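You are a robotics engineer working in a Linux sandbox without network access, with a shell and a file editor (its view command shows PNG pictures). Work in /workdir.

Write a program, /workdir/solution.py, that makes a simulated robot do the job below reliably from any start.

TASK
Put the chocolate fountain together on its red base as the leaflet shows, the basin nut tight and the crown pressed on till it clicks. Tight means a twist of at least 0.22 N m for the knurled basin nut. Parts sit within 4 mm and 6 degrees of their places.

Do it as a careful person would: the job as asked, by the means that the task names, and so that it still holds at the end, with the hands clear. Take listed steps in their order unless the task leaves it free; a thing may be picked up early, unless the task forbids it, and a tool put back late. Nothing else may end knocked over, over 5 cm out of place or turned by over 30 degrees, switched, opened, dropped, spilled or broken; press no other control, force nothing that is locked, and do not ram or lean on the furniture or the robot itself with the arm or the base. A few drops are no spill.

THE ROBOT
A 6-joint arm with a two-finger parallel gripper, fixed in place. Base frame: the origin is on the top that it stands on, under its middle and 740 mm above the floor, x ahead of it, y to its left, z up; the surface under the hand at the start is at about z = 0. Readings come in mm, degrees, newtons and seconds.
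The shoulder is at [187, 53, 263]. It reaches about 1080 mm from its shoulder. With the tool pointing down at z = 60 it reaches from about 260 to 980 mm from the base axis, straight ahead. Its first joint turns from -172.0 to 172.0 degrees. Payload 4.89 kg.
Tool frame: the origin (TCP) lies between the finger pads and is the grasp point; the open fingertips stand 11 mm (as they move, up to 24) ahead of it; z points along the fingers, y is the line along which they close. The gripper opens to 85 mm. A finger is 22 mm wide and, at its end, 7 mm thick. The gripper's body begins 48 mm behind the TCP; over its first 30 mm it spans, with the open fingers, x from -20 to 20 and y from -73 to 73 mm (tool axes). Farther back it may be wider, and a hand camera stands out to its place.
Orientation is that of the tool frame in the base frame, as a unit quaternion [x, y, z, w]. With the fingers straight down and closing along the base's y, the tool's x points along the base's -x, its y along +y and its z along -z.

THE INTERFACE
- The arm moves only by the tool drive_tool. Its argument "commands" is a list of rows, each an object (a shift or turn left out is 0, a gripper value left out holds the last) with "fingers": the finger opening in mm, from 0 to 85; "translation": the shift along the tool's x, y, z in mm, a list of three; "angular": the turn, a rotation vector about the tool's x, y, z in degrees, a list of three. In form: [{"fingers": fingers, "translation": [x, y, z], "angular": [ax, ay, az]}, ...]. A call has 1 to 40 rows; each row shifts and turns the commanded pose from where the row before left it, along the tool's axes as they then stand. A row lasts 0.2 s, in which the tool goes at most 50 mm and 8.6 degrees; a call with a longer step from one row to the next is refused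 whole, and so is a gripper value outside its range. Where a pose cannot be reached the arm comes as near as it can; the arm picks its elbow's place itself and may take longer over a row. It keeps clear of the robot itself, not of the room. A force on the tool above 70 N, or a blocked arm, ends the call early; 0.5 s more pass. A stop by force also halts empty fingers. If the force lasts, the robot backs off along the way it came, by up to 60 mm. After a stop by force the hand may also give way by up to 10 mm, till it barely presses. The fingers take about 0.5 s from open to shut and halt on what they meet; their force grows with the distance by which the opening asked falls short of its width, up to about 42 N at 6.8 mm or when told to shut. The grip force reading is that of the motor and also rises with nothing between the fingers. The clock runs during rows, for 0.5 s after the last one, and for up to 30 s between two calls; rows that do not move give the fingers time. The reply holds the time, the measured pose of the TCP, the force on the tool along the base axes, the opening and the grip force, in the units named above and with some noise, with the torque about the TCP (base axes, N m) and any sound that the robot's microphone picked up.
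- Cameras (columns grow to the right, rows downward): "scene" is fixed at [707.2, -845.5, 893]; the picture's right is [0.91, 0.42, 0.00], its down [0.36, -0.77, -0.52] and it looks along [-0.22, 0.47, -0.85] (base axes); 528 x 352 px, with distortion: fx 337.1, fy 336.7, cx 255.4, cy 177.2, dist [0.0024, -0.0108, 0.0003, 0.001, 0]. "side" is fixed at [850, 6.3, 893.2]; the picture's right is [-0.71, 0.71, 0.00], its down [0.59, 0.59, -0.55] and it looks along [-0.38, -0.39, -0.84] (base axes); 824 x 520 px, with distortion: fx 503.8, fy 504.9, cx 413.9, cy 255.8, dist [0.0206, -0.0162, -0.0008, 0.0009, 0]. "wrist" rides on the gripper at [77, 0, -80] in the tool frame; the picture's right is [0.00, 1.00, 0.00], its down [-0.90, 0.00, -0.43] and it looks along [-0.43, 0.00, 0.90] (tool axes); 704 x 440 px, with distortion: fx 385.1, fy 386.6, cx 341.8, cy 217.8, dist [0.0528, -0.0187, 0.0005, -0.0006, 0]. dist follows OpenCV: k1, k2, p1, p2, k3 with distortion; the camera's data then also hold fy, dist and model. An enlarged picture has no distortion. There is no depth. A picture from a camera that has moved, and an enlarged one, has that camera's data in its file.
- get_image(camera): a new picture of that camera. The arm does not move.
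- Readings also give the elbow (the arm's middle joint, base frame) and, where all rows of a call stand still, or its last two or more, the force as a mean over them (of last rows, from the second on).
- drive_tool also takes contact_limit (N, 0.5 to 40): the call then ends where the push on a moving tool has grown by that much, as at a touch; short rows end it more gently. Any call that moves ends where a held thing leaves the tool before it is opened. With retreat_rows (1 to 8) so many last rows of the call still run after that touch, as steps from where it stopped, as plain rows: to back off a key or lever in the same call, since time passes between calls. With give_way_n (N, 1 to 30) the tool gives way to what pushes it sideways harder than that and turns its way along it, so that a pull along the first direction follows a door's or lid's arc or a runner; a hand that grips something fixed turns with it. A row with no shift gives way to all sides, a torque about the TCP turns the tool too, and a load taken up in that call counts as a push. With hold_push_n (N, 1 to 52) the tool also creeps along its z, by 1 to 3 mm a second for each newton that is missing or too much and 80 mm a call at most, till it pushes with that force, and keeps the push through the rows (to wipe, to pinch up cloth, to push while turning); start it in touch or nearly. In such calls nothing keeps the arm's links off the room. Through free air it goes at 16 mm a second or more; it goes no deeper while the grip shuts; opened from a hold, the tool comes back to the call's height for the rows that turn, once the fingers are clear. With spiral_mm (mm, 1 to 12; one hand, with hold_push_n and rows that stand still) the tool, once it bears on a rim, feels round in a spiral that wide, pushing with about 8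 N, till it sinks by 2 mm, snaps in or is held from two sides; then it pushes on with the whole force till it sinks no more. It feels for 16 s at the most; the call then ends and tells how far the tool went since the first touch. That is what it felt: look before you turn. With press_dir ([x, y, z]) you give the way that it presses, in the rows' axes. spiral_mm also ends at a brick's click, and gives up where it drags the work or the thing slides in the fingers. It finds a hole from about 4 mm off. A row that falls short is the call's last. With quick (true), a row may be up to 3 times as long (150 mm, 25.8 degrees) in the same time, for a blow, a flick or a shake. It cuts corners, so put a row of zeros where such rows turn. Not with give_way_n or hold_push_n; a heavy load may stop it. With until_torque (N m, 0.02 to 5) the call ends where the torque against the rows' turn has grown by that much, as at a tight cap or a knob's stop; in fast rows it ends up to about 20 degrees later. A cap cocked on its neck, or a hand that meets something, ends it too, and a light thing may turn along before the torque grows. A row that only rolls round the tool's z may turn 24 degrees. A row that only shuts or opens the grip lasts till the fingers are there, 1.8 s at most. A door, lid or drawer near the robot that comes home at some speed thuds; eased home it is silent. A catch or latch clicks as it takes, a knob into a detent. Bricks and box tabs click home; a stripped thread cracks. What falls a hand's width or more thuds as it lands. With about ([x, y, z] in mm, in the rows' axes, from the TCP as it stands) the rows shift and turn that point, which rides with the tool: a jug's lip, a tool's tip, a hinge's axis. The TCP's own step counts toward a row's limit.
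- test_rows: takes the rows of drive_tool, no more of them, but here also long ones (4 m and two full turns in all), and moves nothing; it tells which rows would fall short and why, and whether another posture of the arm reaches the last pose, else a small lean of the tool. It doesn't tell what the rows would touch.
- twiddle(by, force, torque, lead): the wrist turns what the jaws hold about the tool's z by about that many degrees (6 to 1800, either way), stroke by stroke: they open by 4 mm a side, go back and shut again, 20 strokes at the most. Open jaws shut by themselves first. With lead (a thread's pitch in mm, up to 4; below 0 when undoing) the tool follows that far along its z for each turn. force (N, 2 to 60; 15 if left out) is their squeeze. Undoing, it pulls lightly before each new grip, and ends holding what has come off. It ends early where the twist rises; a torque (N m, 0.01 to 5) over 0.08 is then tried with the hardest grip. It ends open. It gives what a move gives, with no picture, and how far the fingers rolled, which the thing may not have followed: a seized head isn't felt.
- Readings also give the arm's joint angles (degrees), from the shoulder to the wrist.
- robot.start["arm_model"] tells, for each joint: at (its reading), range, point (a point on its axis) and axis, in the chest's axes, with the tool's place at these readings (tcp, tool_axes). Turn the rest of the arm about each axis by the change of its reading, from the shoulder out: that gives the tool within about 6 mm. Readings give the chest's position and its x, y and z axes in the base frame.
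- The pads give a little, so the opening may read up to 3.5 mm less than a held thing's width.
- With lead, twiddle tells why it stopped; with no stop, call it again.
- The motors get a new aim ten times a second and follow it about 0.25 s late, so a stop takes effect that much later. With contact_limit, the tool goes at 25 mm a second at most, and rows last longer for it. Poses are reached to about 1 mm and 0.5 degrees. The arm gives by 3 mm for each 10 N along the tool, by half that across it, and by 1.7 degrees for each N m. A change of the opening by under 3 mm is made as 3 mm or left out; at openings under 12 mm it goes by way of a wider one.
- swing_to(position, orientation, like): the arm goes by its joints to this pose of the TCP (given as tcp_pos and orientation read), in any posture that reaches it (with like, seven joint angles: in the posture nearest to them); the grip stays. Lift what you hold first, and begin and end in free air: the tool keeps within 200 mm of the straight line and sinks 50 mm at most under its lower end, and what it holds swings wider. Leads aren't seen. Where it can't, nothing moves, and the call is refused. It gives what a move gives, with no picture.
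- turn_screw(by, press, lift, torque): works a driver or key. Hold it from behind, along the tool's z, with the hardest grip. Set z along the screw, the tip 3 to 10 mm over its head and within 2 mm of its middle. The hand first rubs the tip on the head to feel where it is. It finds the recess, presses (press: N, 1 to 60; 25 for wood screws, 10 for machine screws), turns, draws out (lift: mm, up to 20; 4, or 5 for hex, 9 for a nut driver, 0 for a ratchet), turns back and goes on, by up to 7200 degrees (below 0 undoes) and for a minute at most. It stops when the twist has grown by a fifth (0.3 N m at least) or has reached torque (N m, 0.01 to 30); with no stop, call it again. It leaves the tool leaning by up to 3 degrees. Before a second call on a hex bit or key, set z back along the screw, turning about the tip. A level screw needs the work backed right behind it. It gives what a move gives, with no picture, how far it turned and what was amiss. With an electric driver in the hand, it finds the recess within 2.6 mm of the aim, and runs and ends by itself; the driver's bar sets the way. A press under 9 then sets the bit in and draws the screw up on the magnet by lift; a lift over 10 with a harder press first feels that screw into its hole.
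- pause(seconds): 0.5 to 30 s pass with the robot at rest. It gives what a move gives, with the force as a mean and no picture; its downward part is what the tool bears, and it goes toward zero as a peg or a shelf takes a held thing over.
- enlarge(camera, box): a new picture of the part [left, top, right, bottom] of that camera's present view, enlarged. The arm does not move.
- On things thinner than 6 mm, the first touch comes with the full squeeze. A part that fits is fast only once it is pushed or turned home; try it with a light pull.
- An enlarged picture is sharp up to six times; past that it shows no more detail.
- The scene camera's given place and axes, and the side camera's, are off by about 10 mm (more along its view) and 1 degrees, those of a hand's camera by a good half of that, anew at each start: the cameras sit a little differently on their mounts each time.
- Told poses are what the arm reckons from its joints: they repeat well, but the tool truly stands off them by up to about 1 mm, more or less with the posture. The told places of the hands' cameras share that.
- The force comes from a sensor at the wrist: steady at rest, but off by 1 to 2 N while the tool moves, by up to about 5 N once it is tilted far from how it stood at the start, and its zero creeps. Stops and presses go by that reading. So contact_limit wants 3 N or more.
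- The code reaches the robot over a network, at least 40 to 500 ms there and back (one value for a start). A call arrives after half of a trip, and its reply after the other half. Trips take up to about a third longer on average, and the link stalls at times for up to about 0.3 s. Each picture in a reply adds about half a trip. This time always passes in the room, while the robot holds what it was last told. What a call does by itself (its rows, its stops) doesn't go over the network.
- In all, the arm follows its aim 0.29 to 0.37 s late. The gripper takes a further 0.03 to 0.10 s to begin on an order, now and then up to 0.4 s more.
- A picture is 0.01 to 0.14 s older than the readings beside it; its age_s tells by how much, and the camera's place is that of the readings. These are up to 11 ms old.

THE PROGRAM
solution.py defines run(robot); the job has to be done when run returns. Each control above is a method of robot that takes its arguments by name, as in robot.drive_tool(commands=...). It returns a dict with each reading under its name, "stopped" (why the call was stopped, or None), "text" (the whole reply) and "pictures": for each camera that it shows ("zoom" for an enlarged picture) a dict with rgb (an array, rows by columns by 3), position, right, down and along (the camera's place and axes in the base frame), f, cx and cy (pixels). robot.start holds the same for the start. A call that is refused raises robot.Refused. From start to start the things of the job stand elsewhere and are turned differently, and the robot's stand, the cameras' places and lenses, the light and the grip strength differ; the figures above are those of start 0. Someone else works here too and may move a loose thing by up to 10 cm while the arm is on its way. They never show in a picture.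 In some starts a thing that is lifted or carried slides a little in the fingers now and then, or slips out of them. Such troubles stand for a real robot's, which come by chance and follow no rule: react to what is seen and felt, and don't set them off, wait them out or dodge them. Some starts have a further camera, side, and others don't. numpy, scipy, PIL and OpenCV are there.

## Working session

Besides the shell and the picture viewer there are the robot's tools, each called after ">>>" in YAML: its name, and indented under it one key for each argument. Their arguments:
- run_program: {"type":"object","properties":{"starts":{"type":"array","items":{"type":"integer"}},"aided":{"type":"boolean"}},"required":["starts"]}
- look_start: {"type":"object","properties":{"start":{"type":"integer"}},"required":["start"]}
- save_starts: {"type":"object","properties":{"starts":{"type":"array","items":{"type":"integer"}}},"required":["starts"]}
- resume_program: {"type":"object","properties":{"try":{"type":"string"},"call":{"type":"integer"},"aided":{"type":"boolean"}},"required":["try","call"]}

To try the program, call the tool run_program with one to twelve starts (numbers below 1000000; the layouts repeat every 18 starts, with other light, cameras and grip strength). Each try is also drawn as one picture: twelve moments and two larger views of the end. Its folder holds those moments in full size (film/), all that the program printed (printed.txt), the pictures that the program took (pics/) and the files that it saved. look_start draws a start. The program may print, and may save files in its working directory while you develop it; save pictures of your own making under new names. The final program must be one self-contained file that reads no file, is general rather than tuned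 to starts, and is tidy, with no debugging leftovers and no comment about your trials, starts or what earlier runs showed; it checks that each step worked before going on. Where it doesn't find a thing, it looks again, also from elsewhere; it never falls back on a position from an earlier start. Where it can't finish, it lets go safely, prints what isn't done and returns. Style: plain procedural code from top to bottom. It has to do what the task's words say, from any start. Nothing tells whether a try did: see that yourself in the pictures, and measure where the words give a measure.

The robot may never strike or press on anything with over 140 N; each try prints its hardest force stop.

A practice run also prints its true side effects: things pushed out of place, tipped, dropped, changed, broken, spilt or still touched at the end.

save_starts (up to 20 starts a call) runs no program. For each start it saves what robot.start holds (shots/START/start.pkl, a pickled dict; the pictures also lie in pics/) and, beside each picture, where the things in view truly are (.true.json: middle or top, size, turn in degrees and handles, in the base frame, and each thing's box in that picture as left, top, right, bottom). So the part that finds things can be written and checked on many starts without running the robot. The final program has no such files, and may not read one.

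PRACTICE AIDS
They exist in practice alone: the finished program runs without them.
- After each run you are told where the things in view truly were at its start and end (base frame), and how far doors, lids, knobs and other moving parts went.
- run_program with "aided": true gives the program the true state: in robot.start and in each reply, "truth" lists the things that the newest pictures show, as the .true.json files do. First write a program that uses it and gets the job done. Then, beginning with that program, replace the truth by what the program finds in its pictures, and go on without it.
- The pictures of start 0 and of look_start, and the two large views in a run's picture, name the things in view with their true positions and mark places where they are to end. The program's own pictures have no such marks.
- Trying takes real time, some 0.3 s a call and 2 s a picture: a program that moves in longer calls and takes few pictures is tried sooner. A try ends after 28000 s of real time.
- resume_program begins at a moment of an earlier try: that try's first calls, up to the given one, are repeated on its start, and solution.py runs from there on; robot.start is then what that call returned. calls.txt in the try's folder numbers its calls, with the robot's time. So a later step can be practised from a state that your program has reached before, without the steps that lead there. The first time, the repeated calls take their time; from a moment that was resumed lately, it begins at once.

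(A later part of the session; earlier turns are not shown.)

View /tmp/m.png

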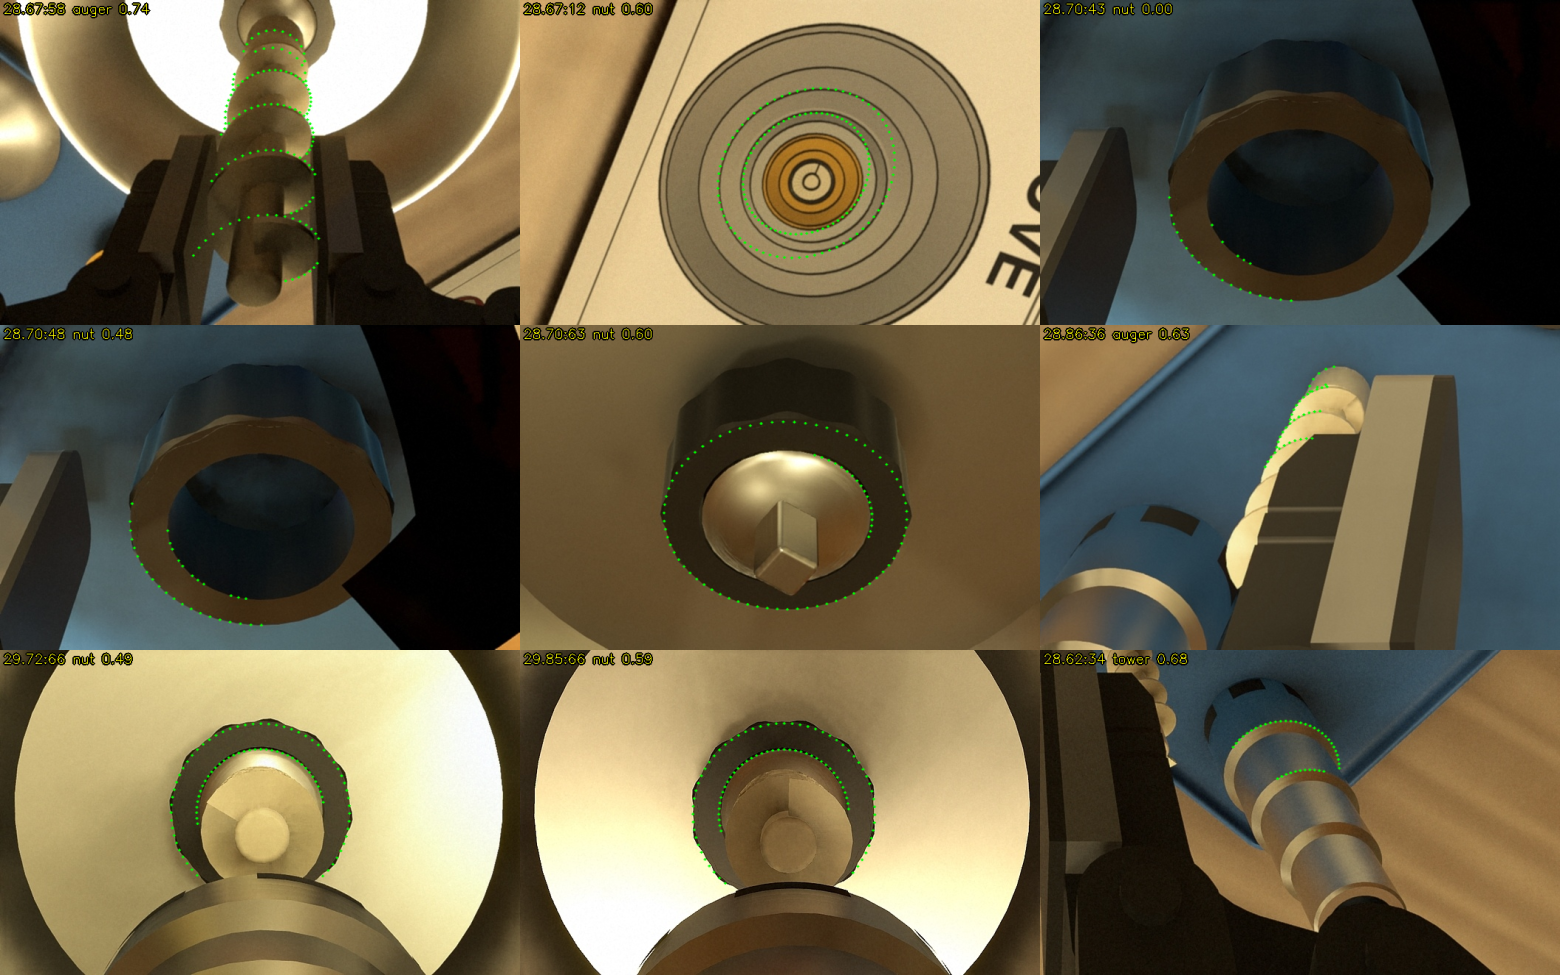

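```bash
cd /workdir && wc -l src/*.py && cat dev/build.sh && cat src/a_head.py src/b_vision.py
```

```text
  248 src/a_head.py
  333 src/b_vision.py
   84 src/c_arm.py
  117 src/d_room.py
  230 src/e_find.py
  320 src/f_job.py
 1332 total
#!/bin/bash
# build.sh [final | extra files...]
cd /workdir
if [ "$1" = final ]; then cat src/[a-z]_*.py > solution.py; else cat src/[a-z]_*.py dev/hooks.py "$@" > solution.py; fi
python3 -c "import ast;ast.parse(open('solution.py').read())" && wc -l solution.py
"""Assemble the chocolate fountain: basin, nut, auger, tower, three tiers, crown.

Every part is a body of revolution. Its round edges are matched in wrist pictures to find it
on the table, in the fingers and on the fountain. Lengths are in mm, angles in degrees, and
poses are 4 x 4 matrices. A part's frame has its origin in the middle of its foot, z up.
"""
from collections import namedtuple
from itertools import product

import cv2
import numpy as np
from numpy.linalg import inv, norm
from scipy.optimize import least_squares
from scipy.spatial.transform import Rotation

ORDER = ['basin', 'nut', 'auger', 'tower', 'large tier', 'medium tier', 'small tier', 'crown']
TIERS = ORDER[4:7]

# Half sections as (radius, height).
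OUTLINE = {
    'base': [(0, 0), (68, 0), (65, 48), (58, 60), (14, 60), (14, 81.3), (4, 81.3), (4, 95), (0, 95)],
    'basin': [(14.5, 0), (60, 0), (85, 32), (85, 35.3), (82, 34), (58, 4.3), (14.5, 4.3)],
    'nut': [(14.5, 0), (21, 0), (21, 16), (20.3, 17), (14.5, 17)],
    'auger': [(0, 0), (9.5, 0), (9.5, 16), (4.5, 16), (4.5, 110), (0, 110)],
    'tower': [(22, 0), (25.5, 0), (25.5, 42.4), (22, 46), (22, 75.3), (19, 78.3), (19, 105.3), (16, 108.3),
              (16, 134), (15, 135), (11.4, 135), (11.4, 40), (22, 20)],
    'large tier': [(22.5, 30), (25.5, 30), (25.5, 18), (62, 2), (62, 0), (59, 0), (22.5, 14)],
    'medium tier': [(19.5, 30), (22.5, 30), (22.5, 18), (50, 2), (50, 0), (47, 0), (19.5, 14)],
    'small tier': [(16.5, 30), (19.5, 30), (19.5, 18), (32.8, 11.4), (38, 0), (35, 0), (16.5, 14)],
    'crown': [(16.5, 0), (19.7, 0), (19.7, 11), (26, 21), (24, 21), (17, 11), (12, 11), (12, 8), (16.5, 8)],
}
# The round edges that show well in a picture, as (radius, height).
RINGS = {
    'base': [(58, 60), (14, 81.3)],
    'basin': [(14.5, 4.3), (58, 4.3), (85, 35.3)],
    'nut': [(14.5, 17), (20.3, 17)],
    'auger': [(4.4, 110), (9.5, 16), (9.5, 0.3)],
    'tower': [(11.4, 135), (15, 135), (25.5, 42.4), (22, 75.3), (19, 105.3)],
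    'large tier': [(22.5, 30), (25.5, 30), (61.9, 2)],
    'medium tier': [(19.5, 30), (22.5, 30), (49.9, 2)],
    'small tier': [(16.5, 30), (19.5, 30), (32.8, 11.4)],
    'crown': [(11.95, 11), (17, 11), (23.95, 21), (26, 21)],
}
# Further edges that show from the side or from below.
LOWER_RINGS = {
    'base': [],
    'basin': [(14.5, 0), (60, 0)],
    'nut': [(14.5, 0), (20.7, 0)],
    'auger': [],
    'tower': [(22, 0), (25.5, 0), (22, 46), (19, 78.3), (16, 108.3)],
    'large tier': [(22.5, 14), (59.8, 0), (62, 0)],
    'medium tier': [(19.5, 14), (47.8, 0), (50, 0)],
    'small tier': [(16.5, 14), (35.7, 0), (38, 0)],
    'crown': [(11.9, 8), (16.5, 0), (19.7, 0)],
}
# Height of each part's foot over the foot of the base, once it is home.
SEAT = {'base': 0, 'basin': 60, 'nut': 64.3, 'auger': 82, 'tower': 64.4,
        'large tier': 95, 'medium tier': 127.3, 'small tier': 157.3, 'crown': 191.3}
# Where the nut and the crown rest before they are made fast.
REST = {'nut': 77.5, 'crown': 192.3}
# Width between the pads, height of the fingers' lowest corner over the part's foot, and leans of the tool.
GRIP = {
    'basin': (4, 35, (37, -37)),
    'nut': (42, 4, (0, 20, 35)),
    'auger': (20.5, 74, (0, 20)),
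    'tower': (31.7, 109.5, (0, 20)),
    'large tier': (51, 17.6, (35,)),
    'medium tier': (45, 17.6, (35,)),
    'small tier': (39, 17.6, (35,)),
    'crown': (50.4, 7, (0, 25)),
}
# Holds for an awkward part: width, radius and height of the point between the pads, slope of the closing line.
HOLDS = {
    'basin': [(4, 77, 25, -37)],
    'nut': [(42, 0, 8.5, 0), (42, 0, 4, 0)],
    'auger': [(20.5, 0, 70, 0)],
    'tower': [(44, 0, 66, 0)],
    'large tier': [(51, 0, 25, 0), (3, 56, 3.5, 60)],
    'medium tier': [(45, 0, 25, 0), (3, 44.5, 4, 50)],
    'small tier': [(39, 0, 25, 0), (3, 34.5, 5, 25)],
    'crown': [(51, 0, 19, 0), (40, 0, 4, 0)],
}
NUT_PITCH, AUGER_PITCH = 2, 19.5
SEATED_TWIST, TIGHT_TWIST = 0.18, 0.33  # N m on the nut
LEAFLET_SIZE, LEAFLET_SLOPE = (420, 297), 60
TRAY_FLOOR, TRAY_RIM = 4.3, 14
AMPLE_ROOM, SPARE_OPENING = 35, 17
LIKELY, SURE = 0.55, 0.7  # shares of a part's edges that a picture has to show
STANDING = 20  # a part that is tilted by less counts as standing
UP = np.array([0., 0., 1.])

# A way to do something: tool poses to pass, the fingers' opening meanwhile, and how much speaks against it.
Option = namedtuple('Option', 'poses gap handicap')

state = {}   # the robot, its newest readings, the arm's model and the camera's calibration
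where = {}   # the newest known pose of each thing
fitted = []  # the things that belong to the fountain so far


# ---------------------------------------------------------------- geometry

def unit(v):
    return v / norm(v, axis=-1, keepdims=True)


def wrap(angle, period=360):
    return (angle + period / 2) % period - period / 2


def turn(rotvec):
    return Rotation.from_rotvec(rotvec, degrees=True).as_matrix()


def frame(position=(0, 0, 0), rotation=np.eye(3)):
    """One pose, or a stack of them."""
    position = np.asarray(position, float)
    pose = np.tile(np.eye(4), np.broadcast_shapes(position.shape[:-1], rotation.shape[:-2]) + (1, 1))
    pose[..., :3, :3], pose[..., :3, 3] = rotation, position
    return pose


def apply(pose, points):
    return np.asarray(points) @ pose[:3, :3].T + pose[:3, 3]


def raised(pose, height):
    return frame([0, 0, height]) @ pose


def angle_between(a, b):
    return np.degrees(np.arccos(np.clip(a @ b, -1, 1)))


def tilt(pose):
    return angle_between(pose[:3, 2], UP)


def bearing(v):
    return np.degrees(np.arctan2(v[1], v[0]))


def heading(angle):
    return turn([0, 0, angle])[:, 0]


def apart(a, b):
    return norm(a[:2, 3] - b[:2, 3])


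def nudged(pose, change, pivot=0):
    """The pose shifted by change[:3] and turned by change[3:], in its own axes and about a point on its axis."""
    rotation = turn(change[..., 3:])
    return pose @ frame(change[..., :3] + pivot * (UP - rotation[..., 2]), rotation)


def ring(radius, height, count):
    a = np.linspace(0, 2 * np.pi, count, endpoint=False)
    return np.c_[radius * np.cos(a), radius * np.sin(a), height + 0 * a], np.c_[-np.sin(a), np.cos(a), 0 * a]


def line(start, end, count):
    start, end = np.array(start, float), np.array(end, float)
    return np.linspace(start, end, count + 2)[1:-1], np.tile(unit(end - start), (count, 1))


def flight(count):
    """The outer edge of the auger's screw."""
    a, rise = np.linspace(0, 9 * np.pi, count), AUGER_PITCH / (2 * np.pi)
    return (np.c_[10.5 * np.cos(a), 10.5 * np.sin(a), 19.55 + rise * a],
            unit(np.c_[-10.5 * np.sin(a), 10.5 * np.cos(a), rise + 0 * a]))


def stacked(curves):
    return np.vstack([c[0] for c in curves]), np.vstack([c[1] for c in curves])


def sides_of(name):
    """The straight pieces of a part's half section, as pairs of corners."""
    corners = np.array(OUTLINE[name], float)
    return zip(corners, np.roll(corners, -1, 0))


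def edges_of(name, count=72, eye=1000 * UP):
    """Points on the edges that a part may show to an eye, and the edges' directions there."""
    from_aside = unit(eye - middle_of(name))[2] < 0.45
    curves = [ring(r, z, count if r > 10 else count // 3) for r, z in RINGS[name] + LOWER_RINGS[name] * int(from_aside)]
    if name == 'auger':
        curves += [flight(3 * count), line((-5, 0, 107.3), (-10.5, 0, 107.3), count // (12 if from_aside else 3))]
    for (r0, z0), (r1, z1) in sides_of(name) if from_aside else ():
        cosine = (r0 + (r1 - r0) * (eye[2] - z0) / max(z1 - z0, 1e-3)) / max(norm(eye[:2]), 1e-3)
        if z1 > z0 + 5 and r0 > 0 and abs(cosine) < 1:
            for side in (-1, 1):
                outward = heading(bearing(eye) + side * np.degrees(np.arccos(cosine)))
                curves.append(line(r0 * outward + z0 * UP, r1 * outward + z1 * UP, int((z1 - z0) * count / 100) + 1))
    return stacked(curves)


def middle_of(name):
    return UP * max(z for _, z in OUTLINE[name]) / 2


def end_for_end(name, pose):
    return pose @ frame(2 * middle_of(name), turn([180, 0, 0]))


def radius_of(name):
    return max(r for r, _ in OUTLINE[name])


def reach_down(name, upness):
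    """How far a part reaches under its middle when the vertical part of its axis is this."""
    r, z = (np.array(OUTLINE[name]) - middle_of(name)[1:]).T
    upness = np.clip(upness, -1, 1)[..., None]
    return (r * np.sqrt(1 - upness ** 2) - z * upness).max(-1)


def hull_of(name, pose, spacing=16):
    """Points all over a part's surface."""
    section = np.vstack([np.linspace(a, b, int(norm(b - a) / spacing) + 1, endpoint=False) for a, b in sides_of(name)])
    curves = [ring(r, z, 4 + int(6 * r / spacing)) for r, z in section] + [flight(30)] * (name == 'auger')
    return apply(pose, stacked(curves)[0])


def lowest(name, pose):
    return apply(pose, middle_of(name))[2] - reach_down(name, pose[2, 2])


def fountain_top():
    return max(where[name][2, 3] + 2 * middle_of(name)[2] for name in fitted)


def inside(name, pose, points, grow):
    """Which points lie in a part's material, grown by so many quarter millimetres."""
    masks = state.setdefault('masks', {})
    if (name, grow) not in masks:
        mask = np.zeros((600, 400), np.uint8)
        cv2.fillPoly(mask, [np.round((np.array(OUTLINE[name]) + [0, 5]) * 4).astype(np.int32)], 1)
        kernel = np.ones((2 * abs(grow) + 1,) * 2, np.uint8)
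        masks[name, grow] = (cv2.dilate if grow > 0 else cv2.erode)(mask, kernel) > 0
    x, y, z = np.moveaxis(apply(inv(pose), points), -1, 0)
    r = np.hypot(x, y)
    within = masks[name, grow][np.clip(z * 4 + 20.5, 0, 599).astype(int), np.clip(r * 4 + 0.5, 0, 399).astype(int)]
    if name == 'auger':
        under_screw = (19.55 + np.arctan2(y, x) / (2 * np.pi) * AUGER_PITCH - z) % AUGER_PITCH
        within |= (r < 10.5 + grow / 4) & (under_screw < 1.8) & (z > 17) & (z + under_screw < 107.3)
    return within


# ---------------------------------------------------------------- pictures

def view_of(picture, on_wrist):
    rgb = picture['rgb']
    axes = Rotation.from_matrix(np.c_[picture['right'], picture['down'], picture['along']]).as_matrix()
    return {'told': frame(picture['position'], axes), 'on_wrist': on_wrist, 'gap': state['gap'], 'rgb': rgb,
            'light': cv2.GaussianBlur(rgb.astype(np.float32) ** 2, (0, 0), 1.0), 'f': picture['f'],
            'centre': np.array([picture['cx'], picture['cy']]), 'size': np.array(rgb.shape[1::-1])}


def camera_of(view):
    return view['told'] @ state['correction'] if view['on_wrist'] else view['told']


def project(view, points):
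    seen = apply(inv(camera_of(view)), points)
    return view['centre'] + view['f'] * seen[..., :2] / np.maximum(seen[..., 2:], 1)


def unproject(view, pixels, height):
    camera = camera_of(view)
    rays = np.c_[(pixels - view['centre']) / view['f'], np.ones(len(pixels))] @ camera[:3, :3].T
    return camera[:3, 3] + rays * (height - camera[2, 3]) / np.minimum(rays[:, 2:], -0.05)


def pixels_per_mm(view, name, pose):
    return view['f'] / norm(apply(pose, [0, 0, RINGS[name][0][1]]) - camera_of(view)[:3, 3])


def hidden_by(name, pose, points, eye, grow):
    steps = np.minimum(np.r_[np.arange(1.5, 40, 0.75), np.arange(40, 260, 2.0)], norm(eye - points, axis=1)[:, None])
    return inside(name, pose, points[:, None] + unit(eye - points)[:, None] * steps[..., None], grow).any(1)


def in_sight(view, name, pose, points, others):
    """Which of a part's points are in the picture, unhidden by itself, other parts or the fingers."""
    world, eye = apply(pose, points), camera_of(view)[:3, 3]
    hidden = hidden_by(name, pose, world, eye, -1)
    for other, other_pose in others:
        hidden |= hidden_by(other, other_pose, world, eye, 3)
    if view['on_wrist']:
        to_tool = state['mount'] @ inv(view['told'])
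        rays = apply(to_tool, eye + unit(world - eye)[:, None] * np.minimum(
            np.arange(60, 140, 2.0), norm(eye - world, axis=1)[:, None])[..., None])
        x, y, z = abs(rays[..., 0]), abs(rays[..., 1]) - view['gap'] / 2, rays[..., 2]
        finger = (x < 12.5) & (y < 9) & (z < finger_reach(view['gap']) + 1)
        hidden |= ((y > -0.7) & (finger | (x < 15) & (y < 18) & (z < 3) | (x < 21) & (y < 45) & (z < -15))).any(1)
    pixels = project(view, world)
    return ~hidden & (pixels > 3).all(1) & (pixels < view['size'] - 4).all(1)


def shown_edges(view, name, pose, others, count):
    points, directions = edges_of(name, count, apply(inv(pose), camera_of(view)[:3, 3]))
    seen = in_sight(view, name, pose, points, others)
    return points[seen], directions[seen]


def finger_reach(gap):
    """How far the fingertips stand ahead of the TCP."""
    return np.sqrt(57 ** 2 - (gap / 2 - 5.3) ** 2) - 32.2


def edge_field(view, shrink, blur):
    """Edge directions as doubled-angle vectors, whose length saturates with the contrast."""
    fields = view.setdefault('fields', {})
    if (shrink, blur) not in fields:
        image = np.sqrt(view['rgb'].astype(np.float32))
        image = cv2.resize(image, None, fx=1 / shrink, fy=1 / shrink, interpolation=cv2.INTER_AREA)
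        gx, gy = cv2.Scharr(image, -1, 1, 0) / 16, cv2.Scharr(image, -1, 0, 1) / 16
        field = np.dstack([(gx * gx - gy * gy).sum(2), 2 * (gx * gy).sum(2)])
        field /= (gx * gx + gy * gy).sum(2, keepdims=True) + 0.6
        fields[shrink, blur] = cv2.GaussianBlur(field, (0, 0), blur)
    return fields[shrink, blur]


def drawn(view, points, directions, poses):
    """The edges as the picture would show them, batch by batch of poses: columns, rows and directions."""
    points, directions = points.T.astype(np.float32), directions.T.astype(np.float32)
    (cx, cy), f = view['centre'].tolist(), float(view['f'])
    for first in range(0, len(poses), 2000):
        seen = (inv(camera_of(view)) @ poses[first:first + 2000]).astype(np.float32)
        p, d = seen[:, :3, :3] @ points + seen[:, :3, 3:], seen[:, :3, :3] @ directions
        x, y = p[:, 0] / np.maximum(p[:, 2], 1), p[:, 1] / np.maximum(p[:, 2], 1)
        yield cx + f * x, cy + f * y, d[:, 0] - x * d[:, 2], d[:, 1] - y * d[:, 2]


def match(view, points, directions, poses, shrink=1, blur=1.0):
    """For each pose, how well the picture's edges run along the given ones (up to 1)."""
    if len(points) < 12:
        return np.zeros(len(poses))
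    field, scores = edge_field(view, shrink, blur), []
    for u, v, du, dv in drawn(view, points, directions, poses):
        found = cv2.remap(field, (u + 0.5) / shrink - 0.5, (v + 0.5) / shrink - 0.5, cv2.INTER_LINEAR)
        along = found[..., 0] * (dv * dv - du * du) - 2 * found[..., 1] * du * dv
        scores.append((along / (du * du + dv * dv + 1e-6)).mean(1))
    return np.concatenate(scores)


def edge_distances(view):
    """For twelve directions, each pixel's distance from the nearest edge that runs that way."""
    if 'distances' not in view:
        image = cv2.GaussianBlur(np.sqrt(view['rgb'].astype(np.float32)), (0, 0), 1.0)
        gx, gy = cv2.Scharr(image, -1, 1, 0) * 12, cv2.Scharr(image, -1, 0, 1) * 12
        edges = cv2.Canny(gx.astype(np.int16), gy.astype(np.int16), 25, 50, L2gradient=True)
        tool, corners = view['told'] @ inv(state['mount']), np.array(list(product((-1, 1), repeat=3)))
        clutter = [apply(tool, (box[:3] + corners * (box[3:] + 2)) * [1, side, 1])
                   for box in hand_boxes(view['gap'])[:2] for side in (-1, 1)]
        for points in clutter + [leaflet_points()]:
            cv2.fillConvexPoly(edges, cv2.convexHull(project(view, points).astype(np.int32)), 0)
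        angle = np.degrees(np.arctan2(2 * (gx * gy).sum(2), (gx * gx - gy * gy).sum(2))) / 2 + 90
        blanks = [(edges == 0) | (abs(wrap(angle - way, 180)) > 17) for way in range(0, 180, 15)]
        distances = [cv2.distanceTransform(blank.astype(np.uint8), cv2.DIST_L2, 3) for blank in blanks]
        view['distances'] = np.pad(np.minimum(distances, 99), ((0, 0), (1, 1), (1, 1)), constant_values=99)
    return view['distances']


def nearness(view, points, directions, poses, tolerance):
    """For each pose, the share of the given edges that have a like edge within so many pixels."""
    distances, scores = edge_distances(view), []
    for u, v, du, dv in drawn(view, points, directions, poses):
        way = (np.arctan2(dv, du) * (12 / np.pi) + 12.5).astype(int) % 12
        at = np.ravel_multi_index((way, (v + 1.5).astype(int), (u + 1.5).astype(int)), distances.shape, mode='clip')
        scores.append(np.exp(-0.5 / tolerance ** 2 * distances.ravel()[at] ** 2).mean(1))
    return np.concatenate(scores)


def nearest_edges(view, pose, points, directions, reach):
    """Look across each model edge for a picture edge: found or not, its pixel, and the normal."""
    pixels = project(view, apply(pose, points))
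    along = unit(project(view, apply(pose, points + 0.1 * directions)) - pixels)
    normals = np.c_[along[:, 1], -along[:, 0]]
    offsets = np.arange(-reach - 1, reach + 1.01, 0.5)
    grid = pixels[:, None] + offsets[None, :, None] * normals[:, None]
    profile = np.mean([cv2.remap(view['light'], (grid + k * along[:, None]).astype(np.float32), None,
                                 cv2.INTER_LINEAR, borderMode=cv2.BORDER_REPLICATE) for k in (-1.5, 0, 1.5)], 0)
    slope = norm((profile[:, 2:] - profile[:, :-2]) / (profile.mean(1, keepdims=True) + 4) ** 0.75, axis=-1) / 4
    before, here, after, offsets = slope[:, :-2], slope[:, 1:-1], slope[:, 2:], offsets[2:-2]
    peaks = (here >= after) & (here > before) & (here > 0.15)
    best = np.argmax(peaks * here / (here + 0.6) * np.exp(-0.5 * (offsets / reach) ** 2), 1)
    between = 0.25 * (before - after) / np.minimum(before - 2 * here + after, -1e-6)
    offset = offsets[best] + between[np.arange(len(best)), best]
    return peaks.any(1), pixels + offset[:, None] * normals, normals


def fit(view, name, pose, spread, points, directions):
    """Pull a nearly right pose onto the picture's edges. Gives it with the share of edges found."""
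    if len(points) < 12:
        return pose, 0.0
    pivot, change = points[:, 2].mean(), np.zeros(6)
    stiffness = 1 / np.maximum(spread, 1e-3) ** 2
    for reach_mm in (1.0, 0.6, 0.35):
        reach = max(2.5, reach_mm * pixels_per_mm(view, name, pose))
        found, pixels, normals = nearest_edges(view, nudged(pose, change, pivot), points, directions, reach)
        if found.sum() < 12:
            return pose, 0.0

        def misses(c):
            now = project(view, apply(nudged(pose, c, pivot), points[found]))
            return ((now - pixels[found]) * normals[found]).sum(1) * 3 / reach

        for _ in range(4):
            miss = misses(change)
            slopes = np.stack([(misses(change + d) - miss) / 0.01 for d in 0.01 * np.eye(6)], 1)
            weight = 1 / (1 + miss ** 2) ** 2
            change = change - np.linalg.solve(slopes.T @ (weight[:, None] * slopes) + np.diag(stiffness),
                                              slopes.T @ (weight * miss) + stiffness * change)
    return nudged(pose, change, pivot), (abs(misses(change)) < 1.5).sum() / max(len(points), 60)


def refine(view, name, pose, slack, others=(), guesses=None):
    """The best pose near a guess, and its quality. The slack is given across the axis, along it and in tilt."""
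    spread = np.array([slack[0], slack[0], slack[1], slack[2], slack[2], 30 * (name == 'auger')], float)
    edges, rng = shown_edges(view, name, pose, others, 36), np.random.default_rng(1)
    if len(edges[0]) < 12:
        return pose, 0.0

    def best_fit(starts):
        results = [fit(view, name, start, spread, *shown_edges(view, name, start, others, 72)) for start in starts]
        return max(results, key=lambda result: result[1])

    poses, shrink = pose[None] if guesses is None else guesses, max(1, round(pixels_per_mm(view, name, pose) / 2))
    for scale, blur in ((1, 2.0), (0.35, 1.5), (0.12, 1.0), (0.05, 1.0)):
        picked, changes = poses[rng.integers(len(poses), size=3000)], rng.uniform(-scale, scale, (3000, 6)) * spread
        poses = np.concatenate([poses, nudged(picked, changes, edges[0][:, 2].mean())])
        poses = poses[np.argsort(-match(view, *edges, poses, shrink, blur))[:25]]
    best, quality = best_fit([pose, poses[0], poses[12]])
    if name == 'auger':
        # Screwed along its axis the auger looks alike but for its ends.
        spins = np.arange(-380, 381, 10)[:, None] * UP
        poses = best @ frame(spins * AUGER_PITCH / 360, turn(spins))
        scores = [match(view, *shown_edges(view, name, start, others, 36), start[None], shrink) for start in poses]
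        return best_fit([best, *poses[np.argsort(-np.ravel(scores))[:4]]])
    return best, quality


def best_apart(poses, scores, count, distance):
    """The best poses that lie at least a distance apart."""
    chosen, scores = [], scores.copy()
    while len(chosen) < count and len(scores) and scores.max() > 0:
        best = scores.argmax()
        chosen.append((poses[best], scores[best]))
        scores[norm(poses[:, :2, 3] - poses[best, :2, 3], axis=1) < distance] = 0
    return chosen


def pixel_grid(view, step):
    return np.mgrid[2:view['size'][0] - 2:step, 2:view['size'][1] - 2:step].reshape(2, -1).T.astype(float)


def upright_candidates(view, name, height):
    """Where in a wide picture a part may be standing at about a height, the likeliest first."""
    top = RINGS[name][0][1]
    poses = frame(unproject(view, pixel_grid(view, 2), height + top + 3) - [0, 0, top])
    points, directions = stacked([ring(r, z, 16) for r, z in RINGS[name]])
    poses = poses[np.argsort(-match(view, points, directions, poses, 1, 1.2))[:1500]]
    spins = range(0, 360, 60) if name == 'auger' else [0]
    poses = np.concatenate([poses @ frame(rotation=turn([0, 0, spin])) for spin in spins])
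    return best_apart(poses, match(view, *edges_of(name, 36), poses), 4, 12)


def spread_edges(name, eye, count):
    """So many edge points, spread evenly over what an eye sees of a part."""
    points, directions = edges_of(name, 72, eye)
    sight = unit(eye - middle_of(name))
    seen = ~hidden_by(name, np.eye(4), points, eye, -1) & (norm(np.cross(directions, sight), axis=1) > 0.4)
    flat, chosen, gaps = np.cross(points[seen], sight), [0], np.inf
    while len(chosen) < count:
        gaps = np.minimum(gaps, norm(flat - flat[chosen[-1]], axis=1))
        chosen.append(gaps.argmax())
    return points[seen][chosen], directions[seen][chosen]


def unsteadiness(name, poses):
    """A handicap for attitudes in which a part could lie only if something props it up."""
    slant = np.arccos(np.clip(poses[:, 2, 2], -1, 1))
    heights = reach_down(name, np.cos(slant + np.radians([[0], [-30], [-15], [15], [30]])))
    return np.minimum(0.01 * (heights[0] - heights.min(0)), 0.12)


def fallen_candidates(view, name):
    """Where in a wide picture a part may lie any way up, on the table or on the fountain, the likeliest first."""
    middle, eye, rng = middle_of(name), camera_of(view)[:3, 3], np.random.default_rng(1)
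    size = norm(np.array(OUTLINE[name]) - middle[1:], axis=1).max()
    tolerance = max(2, round(size * view['f'] / eye[2] / 14))
    pixels = pixel_grid(view, int(1.5 * tolerance))
    spots = [unproject(view, pixels, TRAY_FLOOR)]
    for floor in np.arange(SEAT['nut'], fountain_top(), 25):
        level = unproject(view, pixels, floor)
        spots.append(level[norm(level[:, :2] - where['base'][:2, 3], axis=1) < 95])
    spots = np.vstack(spots)
    spots = spots[unit(spots - eye)[:, 2] < -0.6]
    rays = unit(spots - eye)
    across = unit(np.cross(rays, [1, 0, 0]))
    sights, found, scores = np.stack([across, np.cross(-rays, across), -rays], -1), [], []
    for slant, spin in product(range(0, 181, 15), range(0, 360, 90) if name == 'auger' else [0]):
        slanted, poses = turn([0, -slant, 0]) @ turn([0, 0, spin]), []
        edges = spread_edges(name, middle + eye[2] * slanted[2], 32)
        for roll in np.linspace(0, 360, 1 + int(44 * np.sin(np.radians(slant))), endpoint=False):
            axes = sights @ (turn([0, 0, roll]) @ slanted)
            middles = spots + rays * (reach_down(name, axes[:, 2, 2]) / rays[:, 2])[:, None]
            tried = frame(middles - axes @ middle, axes)
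            poses.extend(tried[np.argsort(-nearness(view, *edges, tried, tolerance))[:10]])
        poses = np.array(poses)
        poses = poses[np.argsort(unsteadiness(name, poses) - nearness(view, *edges, poses, tolerance))[:24]]
        edges = spread_edges(name, middle + eye[2] * slanted[2], 90)
        for scale, pixels_off in ((1, tolerance / 2), (0.5, 1.2), (0.25, 1.2)):
            changes = rng.uniform(-scale, scale, (400, 6)) * np.r_[[size / 12] * 3, 7, 7, 45 * (name == 'auger')]
            tried = nudged(poses[:, None], changes, middle[2])
            score = nearness(view, *edges, tried.reshape(-1, 4, 4), pixels_off).reshape(len(poses), -1)
            poses = tried[np.arange(len(poses)), score.argmax(1)]
        found.extend(poses)
        scores.extend(score.max(1) - unsteadiness(name, poses))
    return best_apart(np.array(found), np.array(scores), 6, 20)


def base_candidates(view):
    """Red discs of the base's size, the likeliest first."""
    r, g, b = cv2.GaussianBlur(view['rgb'], (0, 0), 1).astype(np.float32).transpose(2, 0, 1)
    red = ((r > 1.9 * g) & (r > 1.9 * b) & (r > 35)).astype(np.float32)
    pixels = pixel_grid(view, 2)
    centres = unproject(view, pixels[red[pixels[:, 1].astype(int), pixels[:, 0].astype(int)] > 0], 45)
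    centres = centres[(norm(centres[:, :2], axis=1) < 1150) & (centres[:, 2] < 46)][:30000] * [1, 1, 0]
    if not len(centres):
        return []

    def redness(radius):
        pixels = project(view, centres[:, None] + ring(radius, 45, 20)[0])
        return cv2.remap(red, pixels.astype(np.float32), None, cv2.INTER_LINEAR).mean(1)

    return best_apart(frame(centres), (redness(38) + redness(58)) / 2 - redness(105) - 0.3, 3, 120)


def tray_places(view):
    """The middles of the blue patches that have about a tray's size."""
    r, g, b = cv2.GaussianBlur(view['rgb'], (0, 0), 1).astype(np.float32).transpose(2, 0, 1)
    count, labels = cv2.connectedComponents(((b > 1.15 * r) & (b > 25)).astype(np.uint8))
    places = []
    for label in np.flatnonzero(np.bincount(labels.ravel(), minlength=count)[1:] > 150) + 1:
        patch = unproject(view, np.argwhere(labels == label)[:, ::-1], TRAY_FLOOR)
        middle, size, _ = cv2.minAreaRect(patch[:, :2].astype(np.float32))
        if 150 < max(size) < 420 and norm(np.array(middle) - where['base'][:2, 3]) < 650:
            places.append(np.r_[middle, 0])
    return places


def on_leaflet(points):
    """From the sheet's own axes to those of its stand."""
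    return points @ turn([LEAFLET_SLOPE, 0, 0]).T


def leaflet_points():
    half, height = LEAFLET_SIZE[0] / 2, LEAFLET_SIZE[1]
    return apply(where['leaflet'], on_leaflet(np.mgrid[-half:half:22j, 0:height:16j, 0:1].reshape(3, -1).T))


def leaflet_in(view):
    """The pose of the leaflet's stand (origin amid the sheet's lower edge, y to its back), and a score."""
    half, height = LEAFLET_SIZE[0] / 2, LEAFLET_SIZE[1]
    curves = [line((-half, y, 0), (half, y, 0), 14) for y in (0, 94, 182, height)]
    curves += [line((x, 0, 0), (x, height, 0), 14) for x in (-half, half)]
    curves += [line((x, 94, 0), (x, 270, 0), 6) for x in (-100, 0, 100)]
    edges = [on_leaflet(part) for part in stacked(curves)]
    angle, x, y = np.mgrid[0:360:4, -200:201:14, 90:420:8].reshape(3, -1)
    poses = frame(where['base'][:3, 3], turn(angle[:, None] * UP)) @ frame(np.c_[x, y, 6 + 0 * x])
    facing = (unit(camera_of(view)[:3, 3] - poses[:, :3, 3]) * (poses[:, :3, :3] @ on_leaflet(UP))).sum(1)
    poses, rng = poses[facing > 0.4], np.random.default_rng(1)
    for scale, blur in ((1, 2.0), (0.5, 1.5), (0.2, 1.0)):
        poses = poses[np.argsort(-match(view, *edges, poses, 1, blur))[:100]]
        poses = nudged(np.repeat(poses, 50, 0), rng.uniform(-scale, scale, (5000, 6)) * [10, 10, 4, 1, 1, 3])
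    scores = match(view, *edges, poses)
    return poses[scores.argmax()], scores.max()
```

```bash
cd /workdir && cat src/c_arm.py src/d_room.py
```

```text
# ---------------------------------------------------------------- the arm

def note(reply):
    if 'tcp_pos' in reply:
        state['tool'] = frame(reply['tcp_pos'], Rotation.from_quat(reply['orientation']).as_matrix())
        state['gap'] = reply['finger_gap']
        state['joints'] = np.array(reply['joint angles'])[state['arm']['used']]
    state['heard'] += str(reply.get('heard') or '')
    return reply


def arm_of(start):
    model = start['arm_model']
    used = np.flatnonzero(norm(model['axis'], axis=1))
    chest = frame(start['chest position'], np.array(start['chest axes']).T)
    return {'used': used, 'at': np.array(model['at'])[used], 'range': np.array(model['range'])[used],
            'points': apply(chest, model['point'])[used], 'axes': unit(np.array(model['axis'])[used] @ chest[:3, :3].T),
            'tool': chest @ frame(model['tcp'], Rotation.from_matrix(np.array(model['tool_axes']).T).as_matrix())}


def forward(joints):
    """The tool's pose, and a point and the axis of each joint, at these joint angles."""
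    arm, moved, points, axes = state['arm'], np.eye(4), [], []
    for point, axis, angle in zip(arm['points'], arm['axes'], np.radians(joints - arm['at'])):
        points.append(apply(moved, point))
        axes.append(moved[:3, :3] @ axis)
        step = np.eye(4)
        step[:3, :3] = cv2.Rodrigues(axis * angle)[0]
        step[:3, 3] = point - step[:3, :3] @ point
        moved = moved @ step
    return moved @ arm['tool'], np.array(points), np.array(axes)


def joints_for(pose):
    """The joint angles for a tool pose with the elbow up, or None where it is out of easy reach."""
    limits = state['arm']['range']
    swing = bearing(pose[:3, 3] - state['arm']['points'][0]) - 12
    joints = np.array([swing, 25, 95, 120, 90, wrap(swing - bearing(pose[:3, 1]) + 90)])
    for _ in range(25):
        tool, points, axes = forward(joints)
        miss = np.r_[pose[:3, 3] - tool[:3, 3], 300 * cv2.Rodrigues(pose[:3, :3] @ tool[:3, :3].T)[0].ravel()]
        if norm(miss) < 0.5:
            joints[5] = wrap(joints[5])
            within = (joints > limits[:, 0] + 8).all() and (joints < limits[:, 1] - 8).all()
            return joints if within and joints[2] > 18 and 40 < joints[4] < 140 else None
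        slopes = np.vstack([np.cross(axes, tool[:3, 3] - points).T, 300 * axes.T])
        change = np.degrees(np.linalg.solve(slopes.T @ slopes + 25 * np.eye(6), slopes.T @ miss))
        joints = joints + change * min(1, 25 / abs(change).max())
    return None


def downward(yaw, pitch=0, roll=0):
    """The tool's axes with the fingers down. Pitch swings the camera over the fingertips."""
    return turn([0, 0, yaw]) @ np.diag([-1., 1., -1.]) @ turn([0, pitch, 0]) @ turn([roll, 0, 0])


def rows_between(start, end, step):
    spin = Rotation.from_matrix(start[:3, :3].T @ end[:3, :3]).as_rotvec(degrees=True)
    shift = end[:3, 3] - start[:3, 3]
    count = int(max(norm(shift) / step, norm(spin) / 8)) + 1
    return [{'translation': (shift / count @ start[:3, :3] @ turn(spin * i / count)).tolist(),
             'angular': (spin / count).tolist()} for i in range(count)]


def drive(rows, **options):
    for first in range(0, len(rows), 40):
        reply = note(state['robot'].drive_tool(commands=rows[first:first + 40], **options))
        if reply['stopped']:
            break
    return reply


def move(*poses, step=40, **options):
    """Go straight from pose to pose. Tells whether the tool got to the last one."""
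    way = [state['tool'], *poses]
    rows = [row for start, end in zip(way, way[1:]) for row in rows_between(start, end, step)]
    reply = drive(rows if options else rows + [{}], **options)
    return not reply['stopped'] and norm(state['tool'][:3, 3] - poses[-1][:3, 3]) < 4


def set_fingers(opening):
    drive([{'fingers': float(opening)}, {}, {}])


# ---------------------------------------------------------------- room to move

def obstacles(skip=(), wary=False):
    """Points on the things around. When wary, also on the room round them, as they may have been moved."""
    points = [leaflet_points() if 'leaflet' in where else np.full((1, 3), 1e4)]
    for name in OUTLINE:
        if name in where and name not in skip:
            hull, foot = hull_of(name, where[name]), where[name][:3, 3] * [1, 1, 0]
            points += [hull] + [foot + ring(r, hull[:, 2].max(), 12)[0] for r in (45, 90, radius_of(name) + 90) * wary]
    return np.vstack(points)


def hand_boxes(gap):
    """Middles and half sizes of the boxes round the hand's half with y > 0: two for the finger, then the body."""
    side, tip = gap / 2, finger_reach(gap)
    return np.array([[0, side + 4, tip - 12, 11, 4, 12], [0, side + 10, tip - 44, 14, 10, 22],
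                     [0, 0, -63, 20, side + 31, 15], [0, 0, -120, 43, 43, 45],
                     [-45, 0, -88, 22, 22, 22], [68, 0, -92, 27, 16, 16]])


def hand_bottoms(pose, gap):
    """The height of the lowest corner of each of the hand's boxes."""
    boxes, up = hand_boxes(gap), pose[2, :3]
    return pose[2, 3] + boxes[:, :3] @ [up[0], -abs(up[1]), up[2]] - boxes[:, 3:] @ abs(up)


def distance_to_hand(pose, gap, points):
    local = apply(inv(pose), points)
    local[:, 1] = abs(local[:, 1])
    return min(norm(np.maximum(abs(local - box[:3]) - box[3:], 0), axis=1).min() for box in hand_boxes(gap))


def distance_to_rod(points, start, end):
    along = np.clip((points - start) @ (end - start) / max(norm(end - start) ** 2, 1), 0, 1)
    return norm(points - start - along[:, None] * (end - start), axis=1).min()


def room(pose, gap, points):
    """The least distance from the hand, the arm and what it holds to anything else; -1000 if out of reach."""
    joints = joints_for(pose)
    if joints is None:
        return -1000
    _, (hub, shoulder, elbow, forearm_end, wrist, _), axes = forward(joints)
    upper_end = elbow + axes[1] * (axes[1] @ (shoulder - elbow))
    neck = apply(pose, [0, 0, apply(inv(pose), wrist)[2]])
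    chain = [shoulder, upper_end, elbow, forearm_end, wrist, neck, apply(pose, [0, 0, -120])]
    gaps = [distance_to_rod(points, a, b) - radius for a, b, radius in zip(chain, chain[1:], (55, 55, 45, 45, 45, 42))]
    gaps += [min(forearm_end[2], wrist[2], neck[2]) - 60 - TRAY_RIM, hand_bottoms(pose, gap)[2:].min() - TRAY_RIM]
    hand = apply(pose, [[0, 0, 0], [80, 0, -90], [0, 0, -120], [0, 0, -240]])
    trunk = [hub * [1, 1, 0], hub, shoulder, upper_end]
    gaps += [distance_to_rod(hand, a, b) - 110 for a, b in zip(trunk, trunk[1:])]
    gaps.append(distance_to_hand(pose, gap, points))
    if state['held']:
        radius, middle = radius_of(state['held']), middle_of(state['held'])
        local = apply(inv(pose @ state['grip']), points) - middle
        beyond = np.c_[np.hypot(local[:, 0], local[:, 1]) - radius, abs(local[:, 2]) - middle[2]]
        gaps.append(norm(np.maximum(beyond, 0), axis=1).min())
    return min(gaps)


def roomiest(options, points):
    """The option with the most room for the least handicap and turning, or None if none has any room."""
    best, best_score = None, -np.inf
    for option in sorted(options, key=lambda option: option.handicap):
        if AMPLE_ROOM - option.handicap < best_score:
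            break
        least = min(AMPLE_ROOM, *(room(pose, option.gap, points) for pose in option.poses))
        if least > 0:
            score = least - option.handicap - 0.03 * abs(joints_for(option.poses[0]) - state['joints']).max()
            if score > best_score:
                best, best_score = option, score
    return best


def highest_over(pose, height):
    """The pose raised to a height, or as near to it as the arm reaches."""
    for rise in np.arange(height - pose[2, 3], 0, -20):
        if joints_for(raised(pose, rise + 10)) is not None:
            return raised(pose, rise)
    return pose


def crossing(start, end):
    """Poses on the straight line between two, turning as the joints would."""
    first, last = (state['joints'] if joints is None else joints for joints in map(joints_for, (start, end)))
    shift = end[:3, 3] - start[:3, 3]
    count = 1 + int(max(abs(last - first).max() / 30, norm(shift) / 60))
    return [frame(start[:3, 3] + share * shift, forward(first + share * (last - first))[0][:3, :3])
            for share in np.arange(1, count) / count] + [end]


def travel(goal):
    """Go up, across and down to a pose, high enough to clear everything. Tells whether the tool got there."""
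    points, best, least_cost = obstacles([state['held']], wary=True), None, np.inf
    for height in range(180, 481, 30):
        start = highest_over(state['tool'], height)
        way = [start] + crossing(start, highest_over(goal, height))
        lacking = sum(max(0, AMPLE_ROOM - room(pose, state['gap'], points)) ** 2 for pose in way)
        if lacking + height / 3 < least_cost:
            best, least_cost = way, lacking + height / 3
        if lacking < 10:
            break
    return move(*best, goal, step=30 if state['held'] else 45)


def go_and_face(target, distance, yaws=range(0, 360, 30), pitches=(10, -10, 30)):
    """Bring the hand's camera to a free place from which it looks at a point. Tells whether it is there."""
    eye = apply(state['mount'], [0, 0, distance])
    option = roomiest([Option([frame(target - downward(yaw, pitch) @ eye, downward(yaw, pitch))], 85, 3 * rank)
                       for rank, pitch in enumerate(pitches) for yaw in yaws], obstacles([state['held']]))
    return option is not None and travel(option.poses[0])


def yaws_from_here(*swings):
    return bearing(state['tool'][:3, 1]) - 90 + np.array(swings)
```

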